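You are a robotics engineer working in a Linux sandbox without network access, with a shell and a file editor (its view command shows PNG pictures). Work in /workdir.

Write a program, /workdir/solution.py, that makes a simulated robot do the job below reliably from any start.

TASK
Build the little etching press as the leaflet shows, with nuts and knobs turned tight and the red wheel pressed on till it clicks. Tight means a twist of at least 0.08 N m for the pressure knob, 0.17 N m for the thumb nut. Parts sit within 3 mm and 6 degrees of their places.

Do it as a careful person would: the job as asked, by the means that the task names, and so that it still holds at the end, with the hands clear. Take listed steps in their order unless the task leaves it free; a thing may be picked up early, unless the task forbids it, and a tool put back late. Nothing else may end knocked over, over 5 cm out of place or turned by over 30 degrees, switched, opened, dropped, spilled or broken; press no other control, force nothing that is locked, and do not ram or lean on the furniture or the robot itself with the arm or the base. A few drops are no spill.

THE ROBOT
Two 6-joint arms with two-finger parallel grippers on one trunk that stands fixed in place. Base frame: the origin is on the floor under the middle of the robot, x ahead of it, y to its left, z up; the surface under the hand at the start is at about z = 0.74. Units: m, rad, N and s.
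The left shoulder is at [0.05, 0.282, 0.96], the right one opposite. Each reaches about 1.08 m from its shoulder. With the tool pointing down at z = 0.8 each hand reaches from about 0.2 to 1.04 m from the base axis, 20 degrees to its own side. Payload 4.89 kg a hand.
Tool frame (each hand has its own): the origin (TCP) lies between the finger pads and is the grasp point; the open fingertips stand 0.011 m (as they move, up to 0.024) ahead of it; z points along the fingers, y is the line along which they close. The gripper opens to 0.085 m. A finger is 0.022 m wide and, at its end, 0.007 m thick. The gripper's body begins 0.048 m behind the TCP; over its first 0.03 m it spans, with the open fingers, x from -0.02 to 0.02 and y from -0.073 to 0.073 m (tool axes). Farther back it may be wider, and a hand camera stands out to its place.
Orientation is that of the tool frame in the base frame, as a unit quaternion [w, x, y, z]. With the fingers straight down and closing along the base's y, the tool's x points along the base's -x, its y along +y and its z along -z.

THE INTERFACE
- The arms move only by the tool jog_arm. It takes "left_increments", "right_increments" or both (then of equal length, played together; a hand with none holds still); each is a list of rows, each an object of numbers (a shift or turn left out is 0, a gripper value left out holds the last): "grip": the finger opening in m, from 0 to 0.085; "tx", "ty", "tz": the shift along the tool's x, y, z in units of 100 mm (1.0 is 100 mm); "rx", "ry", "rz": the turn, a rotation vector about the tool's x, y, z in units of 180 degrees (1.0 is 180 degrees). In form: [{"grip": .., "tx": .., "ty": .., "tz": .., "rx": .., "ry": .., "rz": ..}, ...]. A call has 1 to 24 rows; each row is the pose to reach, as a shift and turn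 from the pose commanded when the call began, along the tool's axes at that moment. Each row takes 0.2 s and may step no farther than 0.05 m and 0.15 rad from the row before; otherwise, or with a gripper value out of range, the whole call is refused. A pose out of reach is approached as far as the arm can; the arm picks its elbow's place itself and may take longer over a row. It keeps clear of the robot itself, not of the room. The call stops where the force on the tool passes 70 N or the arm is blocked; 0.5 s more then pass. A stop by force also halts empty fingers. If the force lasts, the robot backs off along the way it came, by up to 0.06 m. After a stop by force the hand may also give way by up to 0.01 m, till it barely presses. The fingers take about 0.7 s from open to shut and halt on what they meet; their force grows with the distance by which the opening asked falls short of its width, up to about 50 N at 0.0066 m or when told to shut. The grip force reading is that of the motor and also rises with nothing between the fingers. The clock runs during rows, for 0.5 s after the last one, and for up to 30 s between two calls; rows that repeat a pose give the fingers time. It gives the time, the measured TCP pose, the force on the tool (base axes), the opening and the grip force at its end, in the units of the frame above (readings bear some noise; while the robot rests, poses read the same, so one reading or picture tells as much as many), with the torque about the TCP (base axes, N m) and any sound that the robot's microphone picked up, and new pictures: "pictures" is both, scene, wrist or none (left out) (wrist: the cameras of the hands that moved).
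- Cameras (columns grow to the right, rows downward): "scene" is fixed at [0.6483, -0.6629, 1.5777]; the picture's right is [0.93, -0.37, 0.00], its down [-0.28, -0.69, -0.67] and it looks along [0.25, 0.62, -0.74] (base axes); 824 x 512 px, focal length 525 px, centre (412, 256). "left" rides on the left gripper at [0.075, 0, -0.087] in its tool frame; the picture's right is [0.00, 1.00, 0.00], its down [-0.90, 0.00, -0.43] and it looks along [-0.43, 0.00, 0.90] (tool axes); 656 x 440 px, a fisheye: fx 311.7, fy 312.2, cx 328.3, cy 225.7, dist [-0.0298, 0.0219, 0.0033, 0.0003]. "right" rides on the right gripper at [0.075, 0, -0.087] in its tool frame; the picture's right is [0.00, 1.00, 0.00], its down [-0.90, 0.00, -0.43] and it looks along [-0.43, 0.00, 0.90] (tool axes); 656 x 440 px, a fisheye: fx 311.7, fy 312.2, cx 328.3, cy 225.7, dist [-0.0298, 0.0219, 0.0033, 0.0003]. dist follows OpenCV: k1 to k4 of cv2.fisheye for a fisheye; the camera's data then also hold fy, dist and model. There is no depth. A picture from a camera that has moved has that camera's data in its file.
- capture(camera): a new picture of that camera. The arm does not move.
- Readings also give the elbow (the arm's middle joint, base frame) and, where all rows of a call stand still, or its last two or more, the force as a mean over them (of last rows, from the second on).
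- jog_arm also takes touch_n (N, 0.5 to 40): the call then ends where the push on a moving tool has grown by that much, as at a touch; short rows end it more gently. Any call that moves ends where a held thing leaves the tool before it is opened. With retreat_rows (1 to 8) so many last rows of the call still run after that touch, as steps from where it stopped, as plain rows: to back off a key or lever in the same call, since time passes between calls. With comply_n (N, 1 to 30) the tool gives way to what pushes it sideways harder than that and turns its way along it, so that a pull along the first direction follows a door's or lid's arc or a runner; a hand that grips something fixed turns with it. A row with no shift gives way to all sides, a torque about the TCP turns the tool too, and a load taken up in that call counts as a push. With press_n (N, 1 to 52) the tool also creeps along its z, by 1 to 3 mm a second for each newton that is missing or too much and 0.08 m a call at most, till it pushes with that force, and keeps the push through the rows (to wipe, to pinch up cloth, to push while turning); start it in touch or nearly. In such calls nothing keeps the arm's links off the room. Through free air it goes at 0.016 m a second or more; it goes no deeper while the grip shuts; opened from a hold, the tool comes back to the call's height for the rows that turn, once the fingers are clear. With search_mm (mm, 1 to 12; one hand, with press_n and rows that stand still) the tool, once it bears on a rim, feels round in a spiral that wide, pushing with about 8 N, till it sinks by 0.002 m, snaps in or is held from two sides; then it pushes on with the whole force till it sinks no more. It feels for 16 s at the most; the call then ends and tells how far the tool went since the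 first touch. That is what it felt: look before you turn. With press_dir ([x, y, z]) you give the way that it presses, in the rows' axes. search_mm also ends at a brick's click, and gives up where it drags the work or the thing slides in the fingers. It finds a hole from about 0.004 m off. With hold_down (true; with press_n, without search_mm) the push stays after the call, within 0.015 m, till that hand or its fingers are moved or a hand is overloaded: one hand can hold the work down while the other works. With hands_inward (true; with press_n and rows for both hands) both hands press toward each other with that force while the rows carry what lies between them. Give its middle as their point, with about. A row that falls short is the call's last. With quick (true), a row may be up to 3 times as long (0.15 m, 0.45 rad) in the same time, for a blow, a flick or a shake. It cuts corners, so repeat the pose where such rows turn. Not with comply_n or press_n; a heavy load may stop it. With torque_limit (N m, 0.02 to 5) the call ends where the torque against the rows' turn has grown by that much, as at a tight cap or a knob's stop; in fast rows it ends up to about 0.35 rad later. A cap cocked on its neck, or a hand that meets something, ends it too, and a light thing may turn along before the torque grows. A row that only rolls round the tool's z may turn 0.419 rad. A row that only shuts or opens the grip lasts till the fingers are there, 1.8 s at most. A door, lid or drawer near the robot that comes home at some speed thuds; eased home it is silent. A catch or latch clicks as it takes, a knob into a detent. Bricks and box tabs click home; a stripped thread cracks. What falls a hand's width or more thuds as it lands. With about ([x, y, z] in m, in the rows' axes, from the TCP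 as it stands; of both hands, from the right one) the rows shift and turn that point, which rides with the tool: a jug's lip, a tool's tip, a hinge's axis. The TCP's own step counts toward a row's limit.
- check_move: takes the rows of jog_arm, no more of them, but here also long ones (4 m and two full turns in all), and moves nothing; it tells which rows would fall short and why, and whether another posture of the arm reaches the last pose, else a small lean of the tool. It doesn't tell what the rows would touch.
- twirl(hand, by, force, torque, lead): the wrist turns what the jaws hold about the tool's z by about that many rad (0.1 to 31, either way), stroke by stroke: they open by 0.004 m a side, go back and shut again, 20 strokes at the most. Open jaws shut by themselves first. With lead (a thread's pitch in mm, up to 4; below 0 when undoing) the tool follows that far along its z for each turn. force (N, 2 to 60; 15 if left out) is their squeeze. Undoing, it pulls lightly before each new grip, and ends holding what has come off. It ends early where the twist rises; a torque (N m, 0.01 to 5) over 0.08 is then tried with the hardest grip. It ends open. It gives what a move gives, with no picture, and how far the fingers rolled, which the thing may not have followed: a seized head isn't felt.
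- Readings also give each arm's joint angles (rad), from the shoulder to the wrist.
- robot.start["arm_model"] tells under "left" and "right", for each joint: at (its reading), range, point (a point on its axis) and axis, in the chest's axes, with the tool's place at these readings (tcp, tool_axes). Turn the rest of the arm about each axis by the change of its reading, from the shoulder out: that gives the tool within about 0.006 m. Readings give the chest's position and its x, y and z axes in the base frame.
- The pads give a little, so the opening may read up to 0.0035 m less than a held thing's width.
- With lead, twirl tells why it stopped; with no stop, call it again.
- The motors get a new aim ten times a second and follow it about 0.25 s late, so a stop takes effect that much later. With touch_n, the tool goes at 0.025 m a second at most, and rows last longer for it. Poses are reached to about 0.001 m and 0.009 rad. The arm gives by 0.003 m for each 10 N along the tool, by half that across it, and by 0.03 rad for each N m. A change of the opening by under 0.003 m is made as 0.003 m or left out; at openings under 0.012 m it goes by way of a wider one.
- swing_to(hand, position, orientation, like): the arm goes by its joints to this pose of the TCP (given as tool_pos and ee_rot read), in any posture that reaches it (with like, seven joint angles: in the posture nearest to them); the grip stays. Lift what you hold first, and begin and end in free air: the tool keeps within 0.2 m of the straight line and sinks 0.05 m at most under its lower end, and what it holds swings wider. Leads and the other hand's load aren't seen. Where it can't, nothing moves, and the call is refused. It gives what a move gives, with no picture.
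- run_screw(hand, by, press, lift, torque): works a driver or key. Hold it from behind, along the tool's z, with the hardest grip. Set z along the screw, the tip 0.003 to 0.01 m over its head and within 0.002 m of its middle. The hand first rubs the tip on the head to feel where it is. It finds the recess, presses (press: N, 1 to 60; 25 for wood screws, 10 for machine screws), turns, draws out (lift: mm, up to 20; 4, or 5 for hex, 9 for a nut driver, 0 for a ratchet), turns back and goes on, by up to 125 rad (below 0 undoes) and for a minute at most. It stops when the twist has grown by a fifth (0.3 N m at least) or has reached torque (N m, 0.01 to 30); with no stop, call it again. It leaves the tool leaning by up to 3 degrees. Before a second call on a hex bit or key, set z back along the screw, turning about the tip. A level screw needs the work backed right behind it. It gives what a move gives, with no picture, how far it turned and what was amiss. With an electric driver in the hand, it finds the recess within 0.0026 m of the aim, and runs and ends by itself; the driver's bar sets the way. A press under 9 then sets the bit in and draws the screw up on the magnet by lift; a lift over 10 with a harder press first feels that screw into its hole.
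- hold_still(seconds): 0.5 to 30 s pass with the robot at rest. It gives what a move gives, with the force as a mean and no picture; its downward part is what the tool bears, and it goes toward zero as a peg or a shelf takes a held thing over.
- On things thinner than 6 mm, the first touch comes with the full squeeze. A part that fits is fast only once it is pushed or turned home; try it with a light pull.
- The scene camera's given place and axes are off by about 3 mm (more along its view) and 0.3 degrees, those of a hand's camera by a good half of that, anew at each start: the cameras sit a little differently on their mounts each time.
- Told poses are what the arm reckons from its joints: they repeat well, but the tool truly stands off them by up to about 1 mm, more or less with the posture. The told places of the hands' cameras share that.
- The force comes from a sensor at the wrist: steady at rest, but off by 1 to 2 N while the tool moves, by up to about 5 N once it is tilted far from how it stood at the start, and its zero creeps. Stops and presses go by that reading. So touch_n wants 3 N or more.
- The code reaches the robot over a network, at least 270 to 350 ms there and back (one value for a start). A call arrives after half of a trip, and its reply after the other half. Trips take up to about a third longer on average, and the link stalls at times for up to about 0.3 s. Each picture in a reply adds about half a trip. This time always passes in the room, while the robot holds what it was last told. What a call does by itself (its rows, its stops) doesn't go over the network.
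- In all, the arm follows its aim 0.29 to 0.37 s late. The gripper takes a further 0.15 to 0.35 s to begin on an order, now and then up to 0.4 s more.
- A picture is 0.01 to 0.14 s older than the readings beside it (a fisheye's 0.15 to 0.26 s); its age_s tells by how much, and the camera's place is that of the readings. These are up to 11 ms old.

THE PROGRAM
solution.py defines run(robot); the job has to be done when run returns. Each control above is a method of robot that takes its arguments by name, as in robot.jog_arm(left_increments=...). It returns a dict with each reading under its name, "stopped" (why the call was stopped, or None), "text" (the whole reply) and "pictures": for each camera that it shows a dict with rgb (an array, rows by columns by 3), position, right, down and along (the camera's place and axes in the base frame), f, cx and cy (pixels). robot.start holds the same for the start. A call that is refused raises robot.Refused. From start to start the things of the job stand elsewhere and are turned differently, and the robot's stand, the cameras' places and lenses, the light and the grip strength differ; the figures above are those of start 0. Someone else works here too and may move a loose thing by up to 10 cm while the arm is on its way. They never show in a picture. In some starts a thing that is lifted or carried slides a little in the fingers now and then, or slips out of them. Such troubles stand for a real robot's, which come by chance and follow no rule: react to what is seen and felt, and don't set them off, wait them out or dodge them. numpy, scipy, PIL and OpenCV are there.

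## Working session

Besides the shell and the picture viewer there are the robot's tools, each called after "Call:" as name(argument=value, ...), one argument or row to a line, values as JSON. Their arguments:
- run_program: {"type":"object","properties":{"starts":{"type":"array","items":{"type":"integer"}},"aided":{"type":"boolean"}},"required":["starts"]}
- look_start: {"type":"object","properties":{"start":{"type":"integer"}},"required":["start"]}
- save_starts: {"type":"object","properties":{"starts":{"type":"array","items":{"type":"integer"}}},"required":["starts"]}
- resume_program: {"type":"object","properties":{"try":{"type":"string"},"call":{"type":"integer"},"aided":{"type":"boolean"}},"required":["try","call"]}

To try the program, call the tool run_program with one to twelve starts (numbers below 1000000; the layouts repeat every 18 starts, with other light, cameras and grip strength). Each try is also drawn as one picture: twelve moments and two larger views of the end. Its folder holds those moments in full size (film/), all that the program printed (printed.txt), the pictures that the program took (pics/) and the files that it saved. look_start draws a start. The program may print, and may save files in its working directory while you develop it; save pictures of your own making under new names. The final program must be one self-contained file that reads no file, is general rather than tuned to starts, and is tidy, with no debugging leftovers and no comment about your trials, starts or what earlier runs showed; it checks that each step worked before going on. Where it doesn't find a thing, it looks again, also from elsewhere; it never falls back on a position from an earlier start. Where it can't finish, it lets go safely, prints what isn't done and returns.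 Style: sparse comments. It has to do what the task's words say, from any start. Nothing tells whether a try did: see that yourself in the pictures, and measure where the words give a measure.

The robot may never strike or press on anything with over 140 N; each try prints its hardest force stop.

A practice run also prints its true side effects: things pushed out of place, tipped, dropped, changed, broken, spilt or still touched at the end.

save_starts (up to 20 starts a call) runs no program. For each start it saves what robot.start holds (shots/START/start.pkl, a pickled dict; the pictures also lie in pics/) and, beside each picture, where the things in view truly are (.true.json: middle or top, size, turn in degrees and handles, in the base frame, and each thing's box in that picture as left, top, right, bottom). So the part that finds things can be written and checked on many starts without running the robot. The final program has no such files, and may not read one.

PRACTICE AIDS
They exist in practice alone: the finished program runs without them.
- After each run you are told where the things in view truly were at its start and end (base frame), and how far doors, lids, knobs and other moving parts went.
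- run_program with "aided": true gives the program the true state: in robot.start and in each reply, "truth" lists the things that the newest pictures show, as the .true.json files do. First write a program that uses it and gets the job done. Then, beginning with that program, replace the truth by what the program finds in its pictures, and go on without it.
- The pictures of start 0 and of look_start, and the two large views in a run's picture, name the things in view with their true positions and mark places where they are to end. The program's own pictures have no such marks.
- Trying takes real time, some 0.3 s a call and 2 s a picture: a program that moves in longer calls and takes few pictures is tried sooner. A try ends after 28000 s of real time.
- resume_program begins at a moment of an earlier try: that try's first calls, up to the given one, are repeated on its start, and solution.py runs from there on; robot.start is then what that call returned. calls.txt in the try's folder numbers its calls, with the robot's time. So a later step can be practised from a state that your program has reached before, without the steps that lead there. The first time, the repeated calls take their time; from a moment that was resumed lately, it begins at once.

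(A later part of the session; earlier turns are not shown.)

```bash
cd /workdir; sed -n 1000,1480p solution.py
```

```text
    def guesses(self, kind, rest, tops):
        """The likeliest poses, in the board's frame, of a kind that lies in this way: on the bench, or on these points."""
        T, yaws, points, tangents, spots, looks = rest
        reach, found = np.hypot(*points.T[:2]).max(), []
        for height, allowed in self.floors(kind, reach, tops):
            best, best_yaw = np.zeros((2,) + allowed.shape, np.float32)
            for yaw in yaws:
                S = pose(Z * height, turn(Z, yaw))
                ways = np.rint((np.degrees(np.arctan2(tangents[:, 1], tangents[:, 0])) + yaw) / 22.5).astype(int) % 8
                first, second = (self.match(apply(S, points[half]), ways[half]) for half in (slice(22), slice(22, 44)))
                score = np.sqrt(first * second) * (self.match(apply(S, spots), looks) + 0.1) ** 2
                best_yaw[score > best] = yaw
                best = np.maximum(best, score)
            best = (best * allowed).astype(np.float32)
            around = np.ones((int(reach / CELL / 4) * 2 + 3,) * 2, np.uint8)
            found += [(best[i, j], pose(self.ground[i, j] + Z * height, turn(Z, best_yaw[i, j])) @ T)
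                      for i, j in np.argwhere((best == cv2.dilate(best, around)) & (best > 0.02))]
        return (T for _, T in sorted(found, key=lambda f: -f[0]))


@functools.lru_cache(maxsize=None)
def rests_of(kind):
    """Each way that a kind may lie: its pose, the turns that tell apart, and what shows from above."""
    found = []
    for up in kind.ups:
        R = align(unit(up), Z)
        T = pose(-(R @ kind.middle) * [1, 1, 0] - Z * (kind.skin @ R[2]).min(), R)
        shape, eye = kind.shape.at(T), Z * 0.4
        points, tangents = shape.edges(eye, MM)
        level = shape.showing(eye, points, tangents) & (np.abs(tangents[:, 2]) < 0.8)
        halves = [np.nonzero(level & (np.abs(tangents[:, :2]).argmax(1) == k))[0] for k in (0, 1)]
        keep = np.concatenate([half[np.linspace(0, len(half) - 1, 22).astype(int)] for half in halves])
        rays = unit(np.random.default_rng(0).uniform(*np.percentile(points, (0, 100), 0), (200, 3)) - eye)
        depth, solid, _ = shape.cast(eye, rays)
        hit = np.nonzero((depth < 8) & np.isin(shape.look[solid], list(TINTS)))[0][:20]
        spots = eye + rays[hit] * depth[hit, None]
        sunk = spots * [1, 1, 0] + np.outer(spots[:, 2] * np.linspace(0.1, 1, len(hit)), Z)
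        spots = np.where(shape.distance(sunk)[:, None] < -3 * MM, sunk, spots)
        same = [a for a in (15, 180, 360) if np.abs(kind.alike[:, :3, :3] - R.T @ turn(Z, a) @ R).max((1, 2)).min() < 0.01]
        step = np.degrees(3 * MM / np.hypot(*points.T[:2]).max())
        yaws = np.linspace(0, same[0], 1 if same[0] == 15 else int(same[0] / step / 2 + 1) * 2, endpoint=False)
        found.append((T, yaws, points[keep], tangents[keep], spots, shape.look[solid[hit]]))
    return found


def best_views(views, point, count):
    """The nearest views of a point, all from the same camera."""
    shown = sorted((v for v in views if v.shows(v.project(point[None]))[0]), key=lambda v: np.linalg.norm(v.eye - point))
    return [view for view in shown if view.camera == shown[0].camera][:count]


def refit(views, kind, T, freedom, others, reaches=(8, 4, 3)):
    """Fits a part, turning it about its middle."""
    middle = pose(apply(T, kind.middle))
    step = np.clip(kind.size / 24, 1.2 * MM, 4 * MM)
    M, support = fit(views, kind.shape.at(inverse(middle) @ T), middle, freedom, others, reaches, step)
    return M @ inverse(middle) @ T, support


def backing(views, part, others):
    """How well the views bear out each point of a part's edges, and the mean of that across its weakest way."""
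    middle = pose(part.middle)
    found = measure(views, part.shape.at(inverse(middle)), middle, others, 3, 1.5 * MM)
    if not found:
        return np.zeros(1), 0.0
    (place, weight), J = edge_peaks(*found[:2]), found[2][:, :2]
    edges = (weight * np.exp(-place ** 2 / 2)).max(1)
    return edges, np.linalg.eigvals(np.linalg.solve(J.T @ J + np.eye(2), (J.T * edges) @ J)).real.min()


def judge(views, part, others, B):
    """How well the edges bear a part out, whether its colours do, and how much speaks for it in all."""
    shape, samples = part.shape, []
    points = apply(part.T, part.kind.skin[::len(part.kind.skin) // 500 + 1]) * 0.85 + part.middle * 0.15
    for view in views:
        rays, uv = unit(points - view.eye), view.project(points)
        depth, solid, _ = shape.cast(view.eye, rays)
        seen = (depth < others.cast(view.eye, rays)[0]) & (depth < 8) & view.shows(uv)
        rgb = view.colours(uv)[seen]
        samples.append((shape.look[solid[seen]], rgb, tint(rgb) - wood_tint(view, B)))
    looks, rgb, tints = (np.concatenate(a) for a in zip(*samples))
    least = max(5, 0.1 * len(looks) * (part.kind is KNOB))  # in its holder, a knob's shank is hidden
    shown = sorted((look for look in TINTS if (looks == look).sum() > least), key=lambda look: -(looks == look).sum())
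    colours = np.array([likeness(tints, rgb, look)[looks == look].mean() for look in shown])
    if not len(colours):
        return 0.0, False, 0.0
    edges, weakest = backing(views, part, others)
    total = (edges - 0.17).sum() / len(views) * (1 + (colours - 0.35).sum())
    mirror = 1.25 if part.kind in (DRIVE_ROLLER, TOP_ROLLER) else 1  # polished steel has faint edges
    return mirror * min(edges.mean(), 2 * weakest), colours[0] > 0.48 and colours.min() > 0.17, total


def floor_under(points):
    """The height of the board or the table under points in the board's frame."""
    return np.where(BOARD.distance(points * [1, 1, 0] + Z * BOARD_TOP) < 0.1 * MM, BOARD_TOP, TABLE_TOP)


def drop_under(points, others):
    """How far each point stands over what lies beneath it. What towers over a point doesn't count."""
    eye = points.mean(0) + 5 * Z
    drop = others.cast(eye, unit(points - eye))[0] - np.linalg.norm(points - eye, axis=1)
    return np.where(drop < -0.025, 1.0, drop)


TIPS = [turn(Z, way) @ X * np.radians(degrees) for degrees in (2, 4, 7, 11, 16, 22) for way in range(0, 360, 30)]


def settle(views, part, others):
    """Fits a part that rests flat or, where the ground is uneven, may have tipped."""
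    kind, skin = part.kind, part.kind.skin[::len(part.kind.skin) // 400 + 1]
    flat = np.vstack([twist((X, Y), (Z,), 2.5, 4), twist((Z,), (), 0.2)])
    tipped = twist((X, Y, Z), (X, Y, Z), 1.5, np.degrees(3 * MM / kind.size))

    def let_down(tip):
        T = turned(part.T, spin(tip), part.middle)
        return shifted(T, -Z * drop_under(apply(T, skin), others).min())

    level, support = refit(views, kind, part.T, flat, others)
    fits, points = [(support + (0.1 if kind.racked else 0.03), level)], apply(part.T, skin)
    if np.ptp(points[:, 2] - drop_under(points, others)) > 2 * MM or gap(let_down(0 * X), part.T)[0] > 2 * MM:
        lowest = min([0 * X] + TIPS, key=lambda tip: apply(let_down(tip), kind.middle)[2])
        for share in (0, 0.5, 1) if lowest.any() else (0,):
            T, support = refit(views[:4], kind, let_down(lowest * share), flat, others, (8, 4))
            if support > 0.17:
                fits.append(refit(views, kind, T, tipped, others, (6, 4, 3))[::-1])
    part.T = max(fits, key=lambda f: f[0])[1]


def rival(view, part, others, B):
    """Another way of lying on its spot that a close view bears out better than a part's own, or None."""
    kind = part.kind
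    ground = part.middle * [1, 1, 0] + Z * apply(part.T, kind.skin)[:, 2].min()
    poses = [pose(ground, turn(Z, yaw)) @ T for T, yaws, *_ in rests_of(kind)
             for yaw in np.arange(0, yaws[-1] + 1, 15 if kind.size < 0.06 else 6)]
    fits = [refit([view], kind, T, twist((X, Y), (Z,), 3, 6), others, (12, 6, 3))[0] for T in poses]
    ranked = sorted(((backing([view], Part(kind, T), others)[0], T) for T in [part.T] + fits),
                    key=lambda f: -(f[0] - 0.25).sum())
    own = next(edges for edges, T in ranked if min(gap(T @ S, part.T)[1] for S in kind.alike) < 0.4)
    best, T = ranked[0]
    clearer = best.mean() > 0.33 and (best - 0.25).sum() > (own - 0.225).sum()
    return T if clearer and judge([view], Part(kind, T), others, B)[2] > judge([view], part, others, B)[2] else None


def flat_tops(shape):
    """Points on those upper faces of a shape that are wide enough for a dropped part to stay on."""
    faces = [Shape([s]).skin(4 * MM) for s in shape.solids if not s[0] and np.sort(s[3])[1] > 5 * MM]
    points = np.vstack([p[p[:, 2] > p[:, 2].max() - MM] for p in faces])
    return points[(points[:, 2] < 0.08) & (shape.distance(points + Z * 0.003) > 0)]


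def clashes(part, shape):
    return shape.near(part.middle, part.kind.size).distance(apply(part.T, part.kind.core)).min() < -0.5 * MM


def find_parts(views, B, kinds, known):
    """Finds a part for each of these kinds beside what is known, the clearest first. B is the board's frame."""
    scenery, solid = known + FURNITURE.at(B), known + (RESTS + KEEP_OUT).at(B)
    evidence = Evidence(views, B, scenery)
    tops = flat_tops((known + RESTS.at(B)).at(inverse(B))) if len(kinds) < 6 else np.zeros((0, 3))
    guesses = {kind: [(evidence.guesses(kind, rest, tops), rest[1][-1] > 180) for rest in rests_of(kind)]
               for kind in set(kinds)}
    del evidence.layer, evidence
    missing, tried, found = list(kinds), [], []

    def weigh(part):
        best, others = best_views(views, part.middle, 6), scenery.near(part.middle, 0.2)
        if len(best) < 2:
            return 0.0
        settle(best, part, others)
        tried.append((*judge(best, part, others, B), part))
        return tried[-1][0]

    for more, enough in ((1, 0.45), (2, 0.35), (4, 0.3), (6, 0.27), (8, 0.25)):
        for kind in dict.fromkeys(missing):
            for poses, sided in guesses[kind]:
                free = (part for part in (Part(kind, B @ T) for T in poses) if not clashes(part, solid))
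                for part in itertools.islice(free, missing.count(kind) + more):
                    other_way = Part(kind, turned(part.T, turn(Z, 180), part.middle))
                    if weigh(part) > 0.22 and sided:
                        weigh(other_way)
        rivals = []
        for edges, coloured, _, part in sorted(tried, key=lambda t: -t[2]):
            if part.kind in missing and coloured and not any(clashes(part, shape) for shape in rivals + [solid]):
                rivals.append(part.shape)
                if edges > enough:
                    missing.remove(part.kind)
                    found.append(part)
                    solid += part.shape
    return found


# ---------------------------------------------------------------- the bench

class Bench:
    """The arms, the board (B), the press (P) and the parts, as far as they are known."""

    def __init__(self, robot):
        self.B, self.P, self.parts, self.surveys = None, None, [], 0
        self.arms = [Arm(robot, name) for name in ("left", "right")]

    @property
    def clicked(self):
        return any(arm.clicked for arm in self.arms)

    def loose(self, kind=None):
        return [part for part in self.parts if not part.built and kind in (None, part.kind)]

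    def press(self, *without):
        return sum((part.shape for part in self.parts if part.built and part not in without), BASE.at(self.P))

    def things(self, *without):
        return sum((p.shape for p in self.loose() if p not in without), FURNITURE.at(self.B) + self.press(*without))

    def room(self, *without):
        if self.B is None:
            return Room(Shape([box((560, 1500), 900, (700, 915), "rack")]))
        return Room(self.things(*without) + KEEP_OUT.at(self.B))

    def travel(self, arm, goal, opening=None, look=False):
        """Takes the hand to a pose through free air."""
        if goal is None:
            raise Trouble("a place is out of reach")
        opening = arm.opening if opening is None else opening
        width = opening if arm.part is None else arm.width
        room = self.room(arm.part)
        if not arm.part and opening > arm.opening and room.clearance(arm.aim, opening) < 3 * MM:
            lift(arm, Z * 0.03)
        path = route(arm, room, goal, width, 0.04 if arm.part is None else 0.03)
        stopped = arm.follow(path + [goal] * (2 if look else 0), None if arm.part else opening, look)
        if stopped:
            raise Trouble(f"the {arm.name} arm was {stopped}")
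        return arm.view() if look else None

    def park(self, arm):
        rest = pose((0.42, -0.56 * arm.side, 1.02), DOWN)
        if gap(arm.T, rest)[0] > 0.02:
            self.travel(arm, rest)

    def other(self, arm):
        return self.arms[self.arms[0] is arm]

    def go(self, arm, goal, opening=None, look=False):
        self.park(self.other(arm))
        return self.travel(arm, goal, opening, look)

    def survey(self):
        """Pictures of the whole work area from above; each survey takes them from other places."""
        views, R = [], turn(Z, (0, 30, -30)[self.surveys % 3]) @ DOWN
        for arm, ys in zip(self.arms, ((0.40, 0.24, 0.08), (-0.40, -0.24, -0.08))):
            spots = [(x, y + stagger - 0.04 * (self.surveys % 2))
                     for x, stagger, order in ((0.63, -0.03, 1), (0.73, 0.03, -1), (0.82, 0, 1)) for y in ys[::order]]
            shots = [self.go(arm, arm.drawn_in(pose((x, y, 0.965), R)), WIDE_OPEN, True) for x, y in spots]
            views += shots if self.surveys else arm.calibrate(shots)
        self.surveys += 1
        return views

    def take_stock(self, kinds, step):
        """Surveys the bench till a loose part of each of these kinds is known, three times at the most."""
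        for _ in range(3):
            views = self.survey()
            if self.B is None:
                self.B = self.P = spot_press(views)
                if self.B is None:
                    continue
            self.parts = [part for part in self.parts if part.built or self.still_there(views, part)]
            missing = collections.Counter(kinds) - collections.Counter(part.kind for part in self.loose())
            if missing:
                known = sum((part.shape for part in self.loose()), self.press())
                self.parts += find_parts(views, self.B, list(missing.elements()), known)
            if len(self.loose(step.kind)) < kinds.count(step.kind):
                self.look_in_seat(views, step)
            if len(self.loose()) >= len(kinds):
                return

    def still_there(self, views, part):
        views, others = best_views(views, part.middle, 6), self.things(part).near(part.middle, 0.2)
        if len(views) < 2:
            return False
        settle(views, part, others)
        edges, coloured, _ = judge(views, part, others, self.B)
        return coloured and edges > (0.4 if len(part.kind.ups) > 1 else 0.28)

    def look_in_seat(self, views, step):
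        """Looks whether a missing part has dropped into its seat."""
        part = Part(step.kind, self.P @ step.seat)
        views, others = best_views(views, part.middle, 5), self.things()
        if len(views) > 1 and not clashes(part, others):
            part.T = refit(views, part.kind, self.sight(views, part) @ step.seat, step.play, others)[0]
            edges, coloured, _ = judge(views, part, others, self.B)
            if coloured and edges > 0.3:
                part.way = self.P[:3, :3] @ step.way
                self.parts.append(part)

    def sight(self, views, part):
        """The pose of the press as these views show it around a part. Follows the press if it has slid."""
        centre = pose(part.middle)
        shape = self.press(part).at(inverse(centre))
        slight = np.vstack([twist((X, Y, Z), (Z,), 0.7, 0.15), twist((), (X, Y), 0, 0.1)])
        T, support = fit(views, shape, centre, slight, part.shape, (5, 3))
        if support < 0.35:
            starts = [shifted(centre, np.array([x, y, 0]) * MM) for x in (-6, 0, 6, 12) for y in (-6, 0, 6)]
            found = [fit(views, shape, S, twist((X, Y), (Z,), 3, 1.5), part.shape, (8, 5, 3), 4 * MM) for S in starts]
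            S, better = max(found, key=lambda f: f[1])
            if better > support + 0.12:
                self.follow_press(S @ inverse(centre) @ self.P, 1)
                return self.P
        seen = T @ inverse(centre) @ self.P
        if support > 0.35:
            self.follow_press(seen, 0.4)
        return seen

    def follow_press(self, seen, share):
        """Lets the known press slide on the board, by a share of the way to where it is seen."""
        yaw = rotvec(seen[:3, :3] @ self.P[:3, :3].T) * Z
        P = nudge(self.P, share * np.r_[(seen - self.P)[:3, 3] * [1, 1, 0], yaw])
        for part in self.parts:
            if part.built:
                part.T = P @ inverse(self.P) @ part.T
        self.P = P

    def free_places(self, part, rest):
        """For the spots on the board with the most room, the best first: the poses in which a part can lie there."""
        spots = np.array([(x, y, -12) for x in range(-190, 0, 10) for y in range(-380, 380, 10)]) * MM
        others = Shape(s for s in self.things(part).solids if s[4] not in ("table", "wood")).at(inverse(self.B))
        beside_press = np.maximum(-spots[:, 0] - 0.06, np.abs(spots[:, 1]) - 0.11)
        room = np.minimum(others.distance(spots + Z * 0.004), beside_press * 0.7)
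        rim = np.minimum(spots[:, 0] + 0.205, 0.4 - np.abs(spots[:, 1]))
        worth = np.minimum(room, 0.075) + np.minimum(rim, 0.045) - 0.02 * np.abs(spots[:, 1])
        skin, spins = part.kind.shape.skin(9 * MM), part.kind.alike[::len(part.kind.alike) // 12 or 1]
        for _ in range(4):
            best = spots[worth.argmax()]
            worth[np.linalg.norm(spots - best, axis=1) < 0.06] = -np.inf
            poses = [pose(best, turn(Z, yaw)) @ rest for yaw in range(0, 360, 30)]
            yield [self.B @ T @ S for T in poses if others.distance(apply(T, skin)).min() > 0.01
                   and floor_under(apply(T, skin)).min() == BOARD_TOP for S in spins]


# ---------------------------------------------------------------- taking and leaving parts

def close_on(arm, part, grip, width):
    """Goes straight to a part that lies ahead of the open hand and shuts the fingers on it, or else backs out."""
    hand, start, opening = part.T @ grip, arm.aim, arm.opening
    ahead = unit(start[:3, 3] - hand[:3, 3])
    path = arm.line(shifted(hand, ahead * min(0.02, gap(start, hand)[0]))) + [hand]
    for _ in range(2):
        if not arm.follow(path, touch_n=8) or gap(arm.T, hand)[0] < 2.5 * MM:
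            break
        path = arm.line(hand)
    else:
        arm.move(start, 0.02)
        raise Trouble("the fingers met something on their way to it")
    arm.grip(width - 0.01 if part.kind.racked else 0)
    if not -3.5 * MM < arm.width - width < 2.5 * MM:
        arm.grip(opening)
        arm.move(start, 0.02)
        raise Trouble("the fingers did not take it as they should")
    missed = (inverse(hand) @ arm.T)[:3, 3] * [1, 0, 1]
    arm.part, part.grip, part.width = part, grip @ pose(missed), width


def confirm(bench, part, view):
    """Corrects a part's pose by a view from just above it. Raises if it doesn't lie as planned for."""
    kind, planned, others = part.kind, part.T, bench.things(part).near(part.middle, 0.25)
    T, support = refit([view], kind, planned, twist((X, Y), (Z,), 2, 2), others)
    seen = Part(kind, T)
    support = min(support, 2 * backing([view], seen, others)[1])
    if len(kind.ups) > 1 and kind is not FRAME and (support < 0.5 or not part.ready):
        other = rival(view, seen, others, bench.B)
        if other is not None:
            part.T = other
            raise Mistaken("it lies otherwise than it seemed")
    if support > 0.24 and gap(T, planned)[0] < 5 * MM:
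        part.T = T
    elif support > 0.4:
        part.T = T
        raise Mistaken("it lies a little off")
    elif not part.doubted:
        part.doubted = True
        raise Trouble("it is not where it was")


def pick(bench, part, plan):
    arm, visit = plan.arm, plan.visits[0]
    view = bench.go(arm, shifted(visit.T @ plan.grip, visit.way), visit.opening, look=True)
    part.T = visit.T
    confirm(bench, part, view)
    part.origin, part.planned = visit._replace(T=part.T), plan.grip
    arm.move(shifted(part.T @ plan.grip, visit.way))
    close_on(arm, part, plan.grip, plan.width)
    lift(arm, visit.way)


def lift(arm, way):
    """Draws the hand out in a straight line."""
    stopped = arm.move(shifted(arm.aim, way), 0.015)
    if stopped:
        raise Trouble(f"the {arm.name} arm was {stopped}")


def holds(arm):
    return arm.part is not None and arm.width > arm.part.width - 5 * MM


def seen_in_hand(view, part, others):
    """The pose of a held part. Where it doesn't show plainly near its last grip, it may have slid a long way."""
    x, y, z = view.tool[:3, :3].T
    centre = pose(view.tool[:3, 3] + z * 0.01)
    guess = inverse(centre) @ view.tool @ inverse(part.grip)
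    shape, freedom = part.kind.shape.at(guess), np.vstack([twist((x, z), (y,), 1.5, 2), twist((y,), (x, z), 0.4, 0.3)])
    down, reach = unit(y * y[2] - Z), min(0.3 * part.kind.size, 0.036)
    near = [np.r_[(a * x + b * z) * 0.004, c * y * 0.12]
            for a, b, c in itertools.product((-1, 0, 1), (0, 1, 2), (-1, 0, 1)) if (a + b + c) % 2]
    far = [np.r_[a * np.cross(y, down) + b * down, c * y * 0.12]
           for a, b, c in itertools.product((-0.007, 0, 0.007), np.arange(0, reach, 0.005), range(-4, 5))]
    best, mark = centre, 0.2
    for slides, lead in (([np.zeros(6)], 0), (near, 0.06), (far, 0.15)):
        if slides is not far or mark < 0.48:
            fits = [fit([view], shape, nudge(centre, slide), freedom, others, (8, 4, 3), 1.5 * MM) for slide in slides]
            T, support = max(fits, key=lambda f: f[1])
            if support > mark + lead:
                best, mark = T, support
    return best @ guess


def visit_with(bench, arm, stop):
    """How the hand can leave its part at a stop with the grip that it now has, or None."""
    part = arm.part
    plan = plan_grip([arm], bench.room(part), part.kind, (part.grip[None], np.array([part.width]), np.zeros(1)), [stop])
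    return plan and plan.visits[0]


def still_suits(bench, arm, visit):
    far, wide = gap(arm.part.planned, arm.part.grip)
    stop = Stop([visit.T], visit.way, (visit.opening - arm.part.width,), -0.5 * MM)
    return far < 2.5 * MM and wide < 0.05 or visit_with(bench, arm, stop) is not None


def bring(bench, arm, visit):
    """Takes the held part to just outside its way in, and measures the grip. Gives the view from there."""
    part = arm.part
    outside = shifted(visit.T @ part.grip, visit.way + unit(visit.way) * 0.012)
    view = bench.go(arm, arm.drawn_in(outside), look=True)
    if not holds(arm):
        raise Trouble("it slipped out of the fingers")
    part.T = seen_in_hand(view, part, bench.things(part))
    part.grip = inverse(part.T) @ view.tool
    return view


def lower(arm, seat, way, slack=2.2 * MM, pushes=9):
    """Brings the held part home along its way, feeling round where it catches. Tells whether it got there."""
    hand, out = seat @ arm.part.grip, unit(way)
    arm.move(shifted(hand, way))
    left, searches = np.linalg.norm(way), [3, 4]
    for _ in range(pushes):
        ahead = (arm.aim[:3, 3] - hand[:3, 3]) @ out
        stopped = arm.move(shifted(arm.aim, -out * (ahead + 0.004)), 0.01, touch_n=12 if arm.part.kind.size > 0.05 else 8)
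        before, left = left, (arm.T[:3, 3] - hand[:3, 3]) @ out
        if not holds(arm):
            raise Trouble("it slipped out of the fingers")
        if left < slack:
            return True
        if "blocked" in (stopped or ""):
            break
        if before - left < 1.5 * MM:
            if not searches:
                break
            arm.press(-out, 10, search_mm=searches.pop(0))
    lift(arm, way - out * left)
    return False


def wag(arm):
    """Swings the far end of a long part to and fro while tipping it down, so that it drops between its guides."""
    start, pivot = arm.aim, apply(arm.aim, Z * tip_of(arm.width))
    far = unit((apply(arm.aim @ inverse(arm.part.grip), arm.part.kind.middle) - pivot) * [1, 1, 0])
    yaws = 1.8 * np.sin(np.linspace(0, 3 * np.pi, 19))
    path = [turned(start, turn(Z, yaw) @ turn(np.cross(Z, far), 0.7 + 0.1 * k), pivot) for k, yaw in enumerate(yaws)]
    arm.follow(path + path[-1:])
```

```bash
cd /workdir; sed -n 1480,1943p solution.py
```

```text
def release(arm, visit, square=False):
    """Lets go and draws the hand out. To square the felts, it first pinches the lower one along with the upper."""
    part, arm.part = arm.part, None
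    part.T, part.way, part.doubted = arm.T @ inverse(part.grip), visit.way, False
    arm.grip(visit.opening)
    if square:
        arm.move(shifted(arm.aim, Z * ((visit.T @ part.grip - arm.aim)[2, 3] - 0.0045)), touch_n=6)
        arm.grip(part.width - 0.005)
        arm.grip(visit.opening)
    arm.move(shifted(arm.aim, visit.way), 0.02)


def lay_by(kind, poses):
    return Stop(poses, Z * max(HOVER, 0.65 * np.ptp(kind.skin @ poses[0][2, :3])), (0.012, 0.007))


def suited(bench, arm, visit):
    """This visit or, if the part has slid too far for it, one to any free spot. Failing that, the grip counts as planned."""
    part = arm.part
    if still_suits(bench, arm, visit):
        return visit
    for poses in filter(None, (poses for rest in rests_of(part.kind) for poses in bench.free_places(part, rest[0]))):
        other = visit_with(bench, arm, lay_by(part.kind, poses))
        if other:
            return other
    part.grip = part.planned
    return visit


def set_down(bench, arm, visit):
    """Leaves the held part on the bench."""
    part = arm.part
    for slack in (2.2, 5, 12):
        first = suited(bench, arm, visit)
        bring(bench, arm, first)
        visit = suited(bench, arm, first)
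        if visit is not first:
            bring(bench, arm, visit)
        if lower(arm, visit.T, visit.way, slack * MM):
            release(arm, visit)
            part.T = shifted(part.T, Z * (visit.T[2, 3] - part.T[2, 3]))
            return
    raise Trouble("it cannot be set down")


# ---------------------------------------------------------------- turning nuts and knobs

class Stroke:
    """A grip on a nut or knob, and the angles between which the hand can turn with it."""

    def __init__(self, arm, grip, width, first, last):
        self.arm, self.grip, self.width, self.first, self.last = arm, grip, width, first, last
        self.loose, self.upright = width + 0.009, grip[2, 2] < -0.995

    def hand(self, seat, degrees):
        return seat @ pose(R=turn(Z, degrees)) @ self.grip

    def path(self, seat, start, end, step, lead=0.0):
        return [self.hand(shifted(seat, Z * lead * (a - start) / 360), a)
                for a in np.linspace(start, end, int(abs(end - start) / step) + 2)[1:]]

    def angle(self, seat):
        """Where in its sweep the hand stands."""
        middle = (self.first + self.last) / 2
        return middle + np.degrees(rotvec(self.arm.T[:3, :3] @ self.hand(seat, middle)[:3, :3].T))[2]

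    def go_back(self, seat, closing=None):
        """Opens the fingers and turns back to the start of the sweep."""
        back = self.path(seat, self.angle(seat), self.first, 24 if self.upright else 16)
        self.arm.follow([self.arm.aim] + back + back[-1:] * 2, self.loose, closing=closing, quick=True)

    def twist(self, seat):
        """How hard the thread resists the hand, about its own axis."""
        return (self.arm.torque + np.cross(self.arm.T[:3, 3] - seat[:3, 3], self.arm.force))[2]


def plan_stroke(arms, room, kind, seat):
    """The arm and grip with the best sweep about a seat, or None."""
    grips, widths, costs = grips_of(kind)
    angles = np.arange(-360, 361, 10)
    spins = np.array([seat @ pose(R=turn(Z, a)) for a in angles])

    def longest(ok):
        runs = [list(run) for good, run in itertools.groupby(range(len(ok)), lambda k: ok[k]) if good]
        run = max(runs, key=len, default=[0])
        extra = max(0, len(run) - 31) // 2
        return run[extra:extra + 31]

    def worth(option):
        return option[0] + 40 / len(longest(option[3]))

    options = []
    for arm, g in itertools.product(arms, np.nonzero((grips[:, 2, 2] < -0.75) & (costs < MAKESHIFT))[0]):
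        ease = strain(arm, spins @ grips[g], Z * 0.02)
        roll = np.abs(arm.joints_for(spins @ grips[g])[:, 5])
        off_axis = np.linalg.norm(grips[g][:2, 3]) / 0.01
        options.append([costs[g] + off_axis + 0.3 * ease.min(), arm, g, np.isfinite(ease) & (roll < 2.7), False])
    for _ in range(60):
        best = min(options, key=worth)
        _, arm, g, ok, checked = best
        run = longest(ok)
        if len(run) < 5:
            break
        if checked:
            return Stroke(arm, grips[g], widths[g], angles[run[-1]], angles[run[0]])
        for k in np.nonzero(ok[:36])[0]:
            if min(room.clearance(spins[k] @ grips[g], widths[g] + more) for more in (0, 0.009)) < 1.3 * MM:
                ok[k::36] = False
        best[4] = True
    return None


def tighten(stroke, seat, torque):
    """Turns on in small steps with the hardest grip. Gives the turns made, and whether the twist came up to this torque.

    A twist counts only by as much as it drops when the fingers let go."""
    arm = stroke.arm
    stroke.go_back(seat)
    zero, tight = stroke.twist(seat), False
    for degrees in np.arange(stroke.first - 3, stroke.last, -3.5)[:18]:
        if arm.opening:
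            arm.grip(0)
        arm.follow([stroke.hand(seat, degrees)] * 2)
        loaded = stroke.twist(seat)
        if loaded - zero > torque:
            arm.grip(stroke.loose)
            zero = stroke.twist(seat)
            tight = loaded - zero > 0.9 * torque
            if tight:
                break
    return (stroke.first - degrees) / 360, tight


def screw_down(bench, part, step):
    """Turns down a nut or knob that stands on its thread. Gives the arm that did it, and whether it came tight."""
    stroke = plan_stroke(bench.arms, bench.room(part), part.kind, bench.P @ step.home)
    if stroke is None:
        raise Trouble("no hand can turn it")
    arm, height = stroke.arm, (inverse(bench.P) @ part.T)[2, 3] - step.home[2, 3]
    standing = shifted(step.home, Z * height)
    view = bench.go(arm, arm.drawn_in(shifted(stroke.hand(bench.P @ standing, stroke.first), Z * 0.03)), stroke.loose, True)
    guess = bench.sight([view], part) @ standing
    seat, support = refit([view], part.kind, guess, twist((X, Y), (), 0.7), bench.things(part), (5, 3))
    seat = pose((seat if support > 0.3 else guess)[:3, 3], bench.P[:3, :3])
    arm.move(shifted(stroke.hand(seat, stroke.first), Z * 0.02))
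    arm.move(stroke.hand(seat, stroke.first), 0.015, touch_n=8)
    turns, tight = height / step.pitch, False
    while turns > -3 and not tight:
        stroke.go_back(seat, stroke.width - 0.0055)
        lead, pace = step.pitch * (turns > 0), 24 if stroke.upright else 11
        free_to = max(stroke.last, stroke.first - 360 * max(0, turns - 0.1))
        path = stroke.path(seat, stroke.first, free_to, pace, lead)
        if free_to > stroke.last:
            path += stroke.path(shifted(seat, Z * lead * (free_to - stroke.first) / 360), free_to, stroke.last, 7, lead)
        stopped = arm.follow(path, torque_limit=0.1, quick=True)
        done = max(stroke.first - stroke.angle(seat), 20) / 360
        turns, seat = turns - done, shifted(seat, -Z * lead * done)
        if stopped and turns < 0.6:
            done, tight = tighten(stroke, seat, step.torque)
            turns -= done
    arm.grip(stroke.loose)
    arm.move(shifted(arm.aim, Z * 0.025), 0.02)
    return arm, tight


# ---------------------------------------------------------------- building

class Step:
    """A part's place in the press and the straight way to it, in mm.

    A nut or knob comes to rest short of its place; it has a pitch, and a torque to reach."""

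    def __init__(self, kind, place, way, short=0.0, pitch=0.0, torque=0.0):
        self.kind, self.home, self.way = kind, pose(np.array(place) * MM), way * MM
        self.seat, self.pitch, self.torque = shifted(self.home, unit(way) * short * MM), pitch * MM, torque
        self.play = twist((X, Y), (Z,), 2, 1.5) if kind.racked else twist((unit(way),), (), 2)

    def stop(self, P):
        spare = (0.014, 0.007, 0.004) if self.kind.racked else (0.007, 0.004)
        return Stop(P @ self.seat @ self.kind.alike, P[:3, :3] @ self.way, spare, guided=True)


STEPS = ([Step(FRAME, (x, 0, 0), Z * 153) for x in (45, -45)]
         + [Step(DRIVE_ROLLER, (0, 0, 34), Z * 99), Step(BED, (0, 0, 50), Z * 75),
            Step(GREY_FELT, (0, 0, 58), Z * 67), Step(CREAM_FELT, (0, 0, 63), Z * 62),
            Step(TOP_ROLLER, (0, 0, 84), Z * 49)]
         + [Step(BLOCK, (x, 0, 90.3), Z * 35) for x in (45, -45)]
         + [Step(BAR, (x, 0, 119), Z * 33) for x in (45, -45)]
         + [Step(NUT, (j * 45, k * 40, 131), Z * 16, 5.8, 1.0, 0.27) for j, k in PAIRS[::-1]]
         + [Step(KNOB, (x, 0, 114), Z * 17, 7.2, 1.25, 0.19) for x in (45, -45)]
         + [Step(WHEEL, (-65, 0, 34), -X * 23)])


def pickup(part):
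    return Stop(part.T @ part.kind.alike, part.way, (0.016, 0.008, 0.004))


def perched(view, T):
    """Whether the ends of the bed slant as they do when it lies on top of a guide."""
    ends = Wire(np.array([[(-26, y, 8), (26, y, 8)] for y in (-105, 105)]) * MM)
    flat, *rolled = (fit([view], ends, T @ pose(Z * abs(roll) / 2 * MM, turn(Y, roll)), twist((Y, Z), (), 2),
                         reaches=(5, 3), step=MM)[1] for roll in (0, 5.6, -5.6))
    return max(rolled) > flat + 0.05


def locate(views, kind, seat, play, others):
    """Fits a part near its seat. A felt's edges are easily taken for those beneath, so its fits begin all around."""
    if kind not in (GREY_FELT, CREAM_FELT):
        return refit(views, kind, seat, play, others, (6, 4, 3))
    starts = [np.array(k) * (2.5, 2.5, 1.6) for k in itertools.product((-1, 0, 1), repeat=3) if sum(k) % 2 or not any(k)]
    fits = [refit(views, kind, nudge(seat, start @ play), play, others, (6, 4, 3))[0] for start in starts]
    marks = [(edges.mean() + weakest) / 2 for edges, weakest in (backing(views, Part(kind, T), others) for T in fits)]
    return fits[np.argmax(marks)], max(marks)


class Builder:
    def __init__(self, bench):
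        self.bench, self.todo, self.failures, self.in_doubt = bench, list(STEPS), 0, True

    def take_stock(self):
        bench = self.bench
        bench.take_stock([s.kind for s in STEPS[len(bench.parts) - len(bench.loose()):]], self.todo[0])
        if bench.B is None:
            raise Trouble("the base is not to be seen")

    def room_at(self, step, part):
        """The room as it will be when a step is due."""
        earlier = (s.kind.shape.at(self.bench.P @ s.home) for s in self.todo[:self.todo.index(step)])
        return Room(sum(earlier, self.bench.things(part) + KEEP_OUT.at(self.bench.B)))

    def plan(self, room, part, *stops, makeshift=False):
        """A plan to take a part to these stops. After a failure the order of the grips is shaken up."""
        grips, widths, costs = grips_of(part.kind)
        keep = (costs < MAKESHIFT) | makeshift
        costs = costs + np.random.default_rng(self.failures).random(len(costs)) * self.failures
        return plan_grip(self.bench.arms, room, part.kind, (grips[keep], widths[keep], costs[keep]), [pickup(part), *stops])

    def plan_home(self, room, part, step):
        return self.plan(room, part, step.stop(self.bench.P)) if part.ready else None

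    def plan_aside(self, part):
        """A move to a free spot from where the part can go to its seat, or else be turned to a handier side."""
        bench, kind = self.bench, part.kind
        step = next(step for step in self.todo if step.kind is kind)
        room, later = bench.room(part), self.room_at(step, part)
        places = [list(bench.free_places(part, rest[0])) for rest in rests_of(kind)[:part.side_up + 1]]

        def moves(start, sides):
            for poses in itertools.chain(*places[:sides]):
                for _ in itertools.takewhile(lambda _: poses, range(3)):
                    stop = lay_by(kind, poses)
                    plan = self.plan(room, start, stop, makeshift=True)
                    if not plan:
                        break
                    yield plan, Part(kind, plan.visits[1].T, stop.way)
                    taken = (plan.visits[1].T @ kind.alike)[:, :3, :3]
                    poses = [T for T in poses if np.abs(taken - T[:3, :3]).max((1, 2)).min() > 0.55]

        options = []
        for plan, there in moves(part, len(places)):
            if self.plan_home(later, there, step):
                return plan
            options.append((plan, there))
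        return next((plan for plan, there in options if any(moves(there, there.side_up))), None)

    def move_aside(self, part):
        plan = self.plan_aside(part)
        if plan:
            was_ready = part.ready
            pick(self.bench, part, plan)
            set_down(self.bench, plan.arm, plan.visits[1])
            if part.ready and not was_ready:
                self.take_stock()
        return plan is not None

    def make_room(self):
        """Moves away the parts that the growing press would hem in."""
        bench = self.bench
        for step in {step.kind: step for step in self.todo[2:] if not step.kind.racked}.values():
            for part in bench.loose(step.kind):
                close = part in bench.parts and BASE.at(bench.P).distance(part.middle[None])[0] < 0.06
                if close and not self.plan(self.room_at(step, part), part):
                    self.move_aside(part)

    def choose(self, step):
        """The handiest part for a step and the plan for it. Rearranges the parts where there is none."""
        bench, moved = self.bench, []
        for _ in range(5):
            parts = bench.loose(step.kind)
            if not parts:
                raise Trouble("it is not to be seen")
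            options = [(part, self.plan_home(bench.room(part), part, step)) for part in parts]
            part, plan = min(options, key=lambda option: option[1].cost if option[1] else np.inf)
            if plan:
                return part, plan
            neighbours = [p for p in bench.loose() if p not in parts + moved and p.kind.size < 0.11
                          and p.shape.distance(apply(part.T, part.kind.skin)).min() < 0.05]
            moved.append(next((p for p in parts + neighbours if self.move_aside(p)), None))
            if moved[-1] is None:
                break
        raise Trouble("no hand can get at it")

    def inspect(self, arm, part, place):
        """The part's pose and that of its place as the hand's camera sees both; None if the part isn't there."""
        bench, views = self.bench, [arm.view()]
        for side in (1, -1, 0):
            part.T = bench.P @ place
            seat = bench.sight(views, part) @ place
            T, support = locate(views, part.kind, seat, self.todo[0].play, bench.things(part))
            if support > 0.24:
                return T, seat
            if side:
                above = pose(seat[:3, 3] * [1, 1, 0] + [-0.03, side * 0.04, 0.97], DOWN)
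                views = views[side > 0:] + [bench.go(arm, arm.drawn_in(above), WIDE_OPEN, True)]
        return None

    def insert(self, part, step, plan):
        """Puts the held part in its seat, and moves it again where it is seen to sit off."""
        bench, arm, visit = self.bench, plan.arm, plan.visits[1]
        place = inverse(bench.P) @ visit.T
        arm.clicked = bench.other(arm).clicked = False
        for attempt in range(4):
            visit = visit._replace(T=bench.P @ place)
            view = bring(bench, arm, visit)
            if attempt and gap(part.planned, part.grip)[0] > 0.012 or not still_suits(bench, arm, visit):
                raise Trouble("it has slid too far in the fingers")
            pushes = 1 if step.kind is TOP_ROLLER and attempt < 2 else 9  # tilted by a knock, it would drag the felts
            if lower(arm, bench.sight([view], part) @ place, visit.way, pushes=pushes):
                break
        else:
            raise Trouble("it does not go in")
        for again, limit in enumerate((1.7, 2.0, 2.3, 2.6) if part.kind.racked else (2.8, 2.8)):
            if step.kind is BED:
                wag(arm)
            release(arm, visit, square=step.kind is CREAM_FELT and again + attempt + self.failures > 0)
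            seen = self.inspect(arm, part, place)
            if seen is None:
                raise Trouble("it is not to be seen in its seat")
            far, wide = gap(*seen)
            level = step.kind is not BED or not perched(arm.view(), seen[0])
            if far < limit * MM and wide < 0.045 and level or step.kind is WHEEL:
                part.T = bench.P @ place
                part.built = True
                return
            part.T, seat = (shifted(T, Z * (visit.T - seen[1])[2, 3]) for T in seen)
            bench.go(arm, shifted(part.T @ plan.grip, visit.way), visit.opening)
            close_on(arm, part, plan.grip, plan.width)
            lift(arm, unit(visit.way) * 0.008)
            if not lower(arm, seat, unit(visit.way) * 0.008):
                break
        raise Trouble("it does not sit right")

    def fingertips_at(self, arm, spot, leans, way):
        """Brings the shut fingers, in the first lean that suits, along a way till their leading edge touches a spot."""
        spot, way = apply(self.bench.P, np.array(spot) * MM), self.bench.P[:3, :3] @ way
        for lean in leans:
            R = self.bench.P[:3, :3] @ lean @ DOWN
            edge = R @ [-11 * MM * np.sign(R[:, 0] @ way), 0, tip_of(0)]
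            hand = pose(spot - edge, R)
            if arm.reaches(hand) and arm.reaches(shifted(hand, way)):
                self.bench.travel(arm, shifted(hand, way), 0.0)
                arm.move(shifted(hand, -unit(way) * 0.004), 0.015, touch_n=6)
                return
        raise Trouble("a place is out of reach")

    def press_on(self, part, step):
        """Pushes the wheel by its cap, harder and harder, till it clicks. The other hand keeps the press from sliding."""
        bench = self.bench
        (helper, arm), out = bench.arms, bench.P[:3, :3] @ unit(step.way)
        bench.park(helper)
        self.fingertips_at(arm, (-73.5, 0, 34), [turn(Y, -lean) for lean in (45, 38, 30)], -X * 0.025)
        start, helping = arm.T[:3, 3], False
        for force in (16, 22, 28, 34, 40, 46, 52):
            if force > 35 and not (helping or bench.clicked):
                leans = [turn(Y, -lean) @ turn(X, 8 * helper.side) for lean in (0, 8, 15, 22)]
                self.fingertips_at(helper, (0, -91 * helper.side, 58), leans, Z * 0.06)
                helper.press(-Z, 30, 6, hold_down=True)
                helping = True
            if bench.clicked or (start - arm.T[:3, 3]) @ out > 0.012:
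                break
            arm.press(-out, force, 4)
        lift(arm, out * 0.03)
        if helping:
            lift(helper, Z * 0.06)
        if not bench.clicked:
            bench.park(helper)
            arm.grip(WIDE_OPEN, look=True)
            if self.inspect(arm, part, step.seat) is None:
                bench.parts.remove(part)
            raise Trouble("it does not click")

    def install(self, step):
        bench = self.bench
        part = next((p for p in bench.parts if p.built and p.kind is step.kind
                     and gap(p.T, bench.P @ step.seat)[0] < 0.02), None)
        if part is None:
            part, plan = self.choose(step)
            pick(bench, part, plan)
            self.insert(part, step, plan)
        if step.kind is WHEEL and not bench.clicked:
            self.press_on(part, step)
        if step.pitch:
            arm, tight = screw_down(bench, part, step)
            seen = self.inspect(arm, part, step.home)
            if seen is None:
                bench.parts.remove(part)
                raise Trouble("it is not to be seen on its thread")
            if not tight or gap(*seen)[0] > 3 * MM:
                part.T = bench.P @ step.home @ inverse(seen[1]) @ seen[0]
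                raise Trouble("it is not screwed down tight")

    def free_hands(self):
        """Puts back what a hand still holds, and takes the hands out of the way."""
        bench = self.bench
        for arm in bench.arms:
            if holds(arm):
                set_down(bench, arm, arm.part.origin)
            elif arm.part:
                bench.parts.remove(arm.part)
                arm.part = None
            elif arm.opening < arm.width - 0.002:
                arm.grip(arm.width + 0.008)
        for arm in bench.arms if bench.surveys else ():
            try:
                bench.park(arm)
            except Trouble:
                arm.move(shifted(arm.aim, Z * 0.08), 0.02, touch_n=15)
                bench.park(arm)

    def build(self):
        while self.todo and self.failures < 8:
            step = self.todo[0]
            try:
                if self.in_doubt:
                    self.free_hands()
                    self.take_stock()
                    self.in_doubt = False
                    self.make_room()
                self.install(step)
                self.todo, self.failures = self.todo[1:], 0
            except Exception as trouble:
                print(f"{step.kind.name}: {trouble}")
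                self.in_doubt = not isinstance(trouble, Mistaken)
                self.failures += 1

    def finish(self):
        """Leaves both hands empty and clear."""
        try:
            self.free_hands()
        except Exception as trouble:
            print(f"Clearing the hands: {trouble}")
            for arm in filter(holds, self.bench.arms):
                with contextlib.suppress(Trouble):
                    arm.move(shifted(arm.aim, -Z * (arm.aim[2, 3] - self.bench.B[2, 3] - TABLE_TOP)), touch_n=6)
                    release(arm, Visit(None, Z * 0.08, arm.width + 0.008))


def run(robot):
    builder = Builder(Bench(robot))
    builder.build()
    builder.finish()
    print("Not done: " + ", ".join(step.kind.name for step in builder.todo) if builder.todo else "The press is built.")
```

```bash
cd /workdir; python3 -m py_compile solution.py && echo ok; grep -nE "note\(|open\(|pickle|dump|restore|truth" solution.py; cp solution.py work/clean_v1.py; md5sum solution.py
```

```text
ok
64b0f8b1c73321eb16ed756c12a29dbb  solution.py
```

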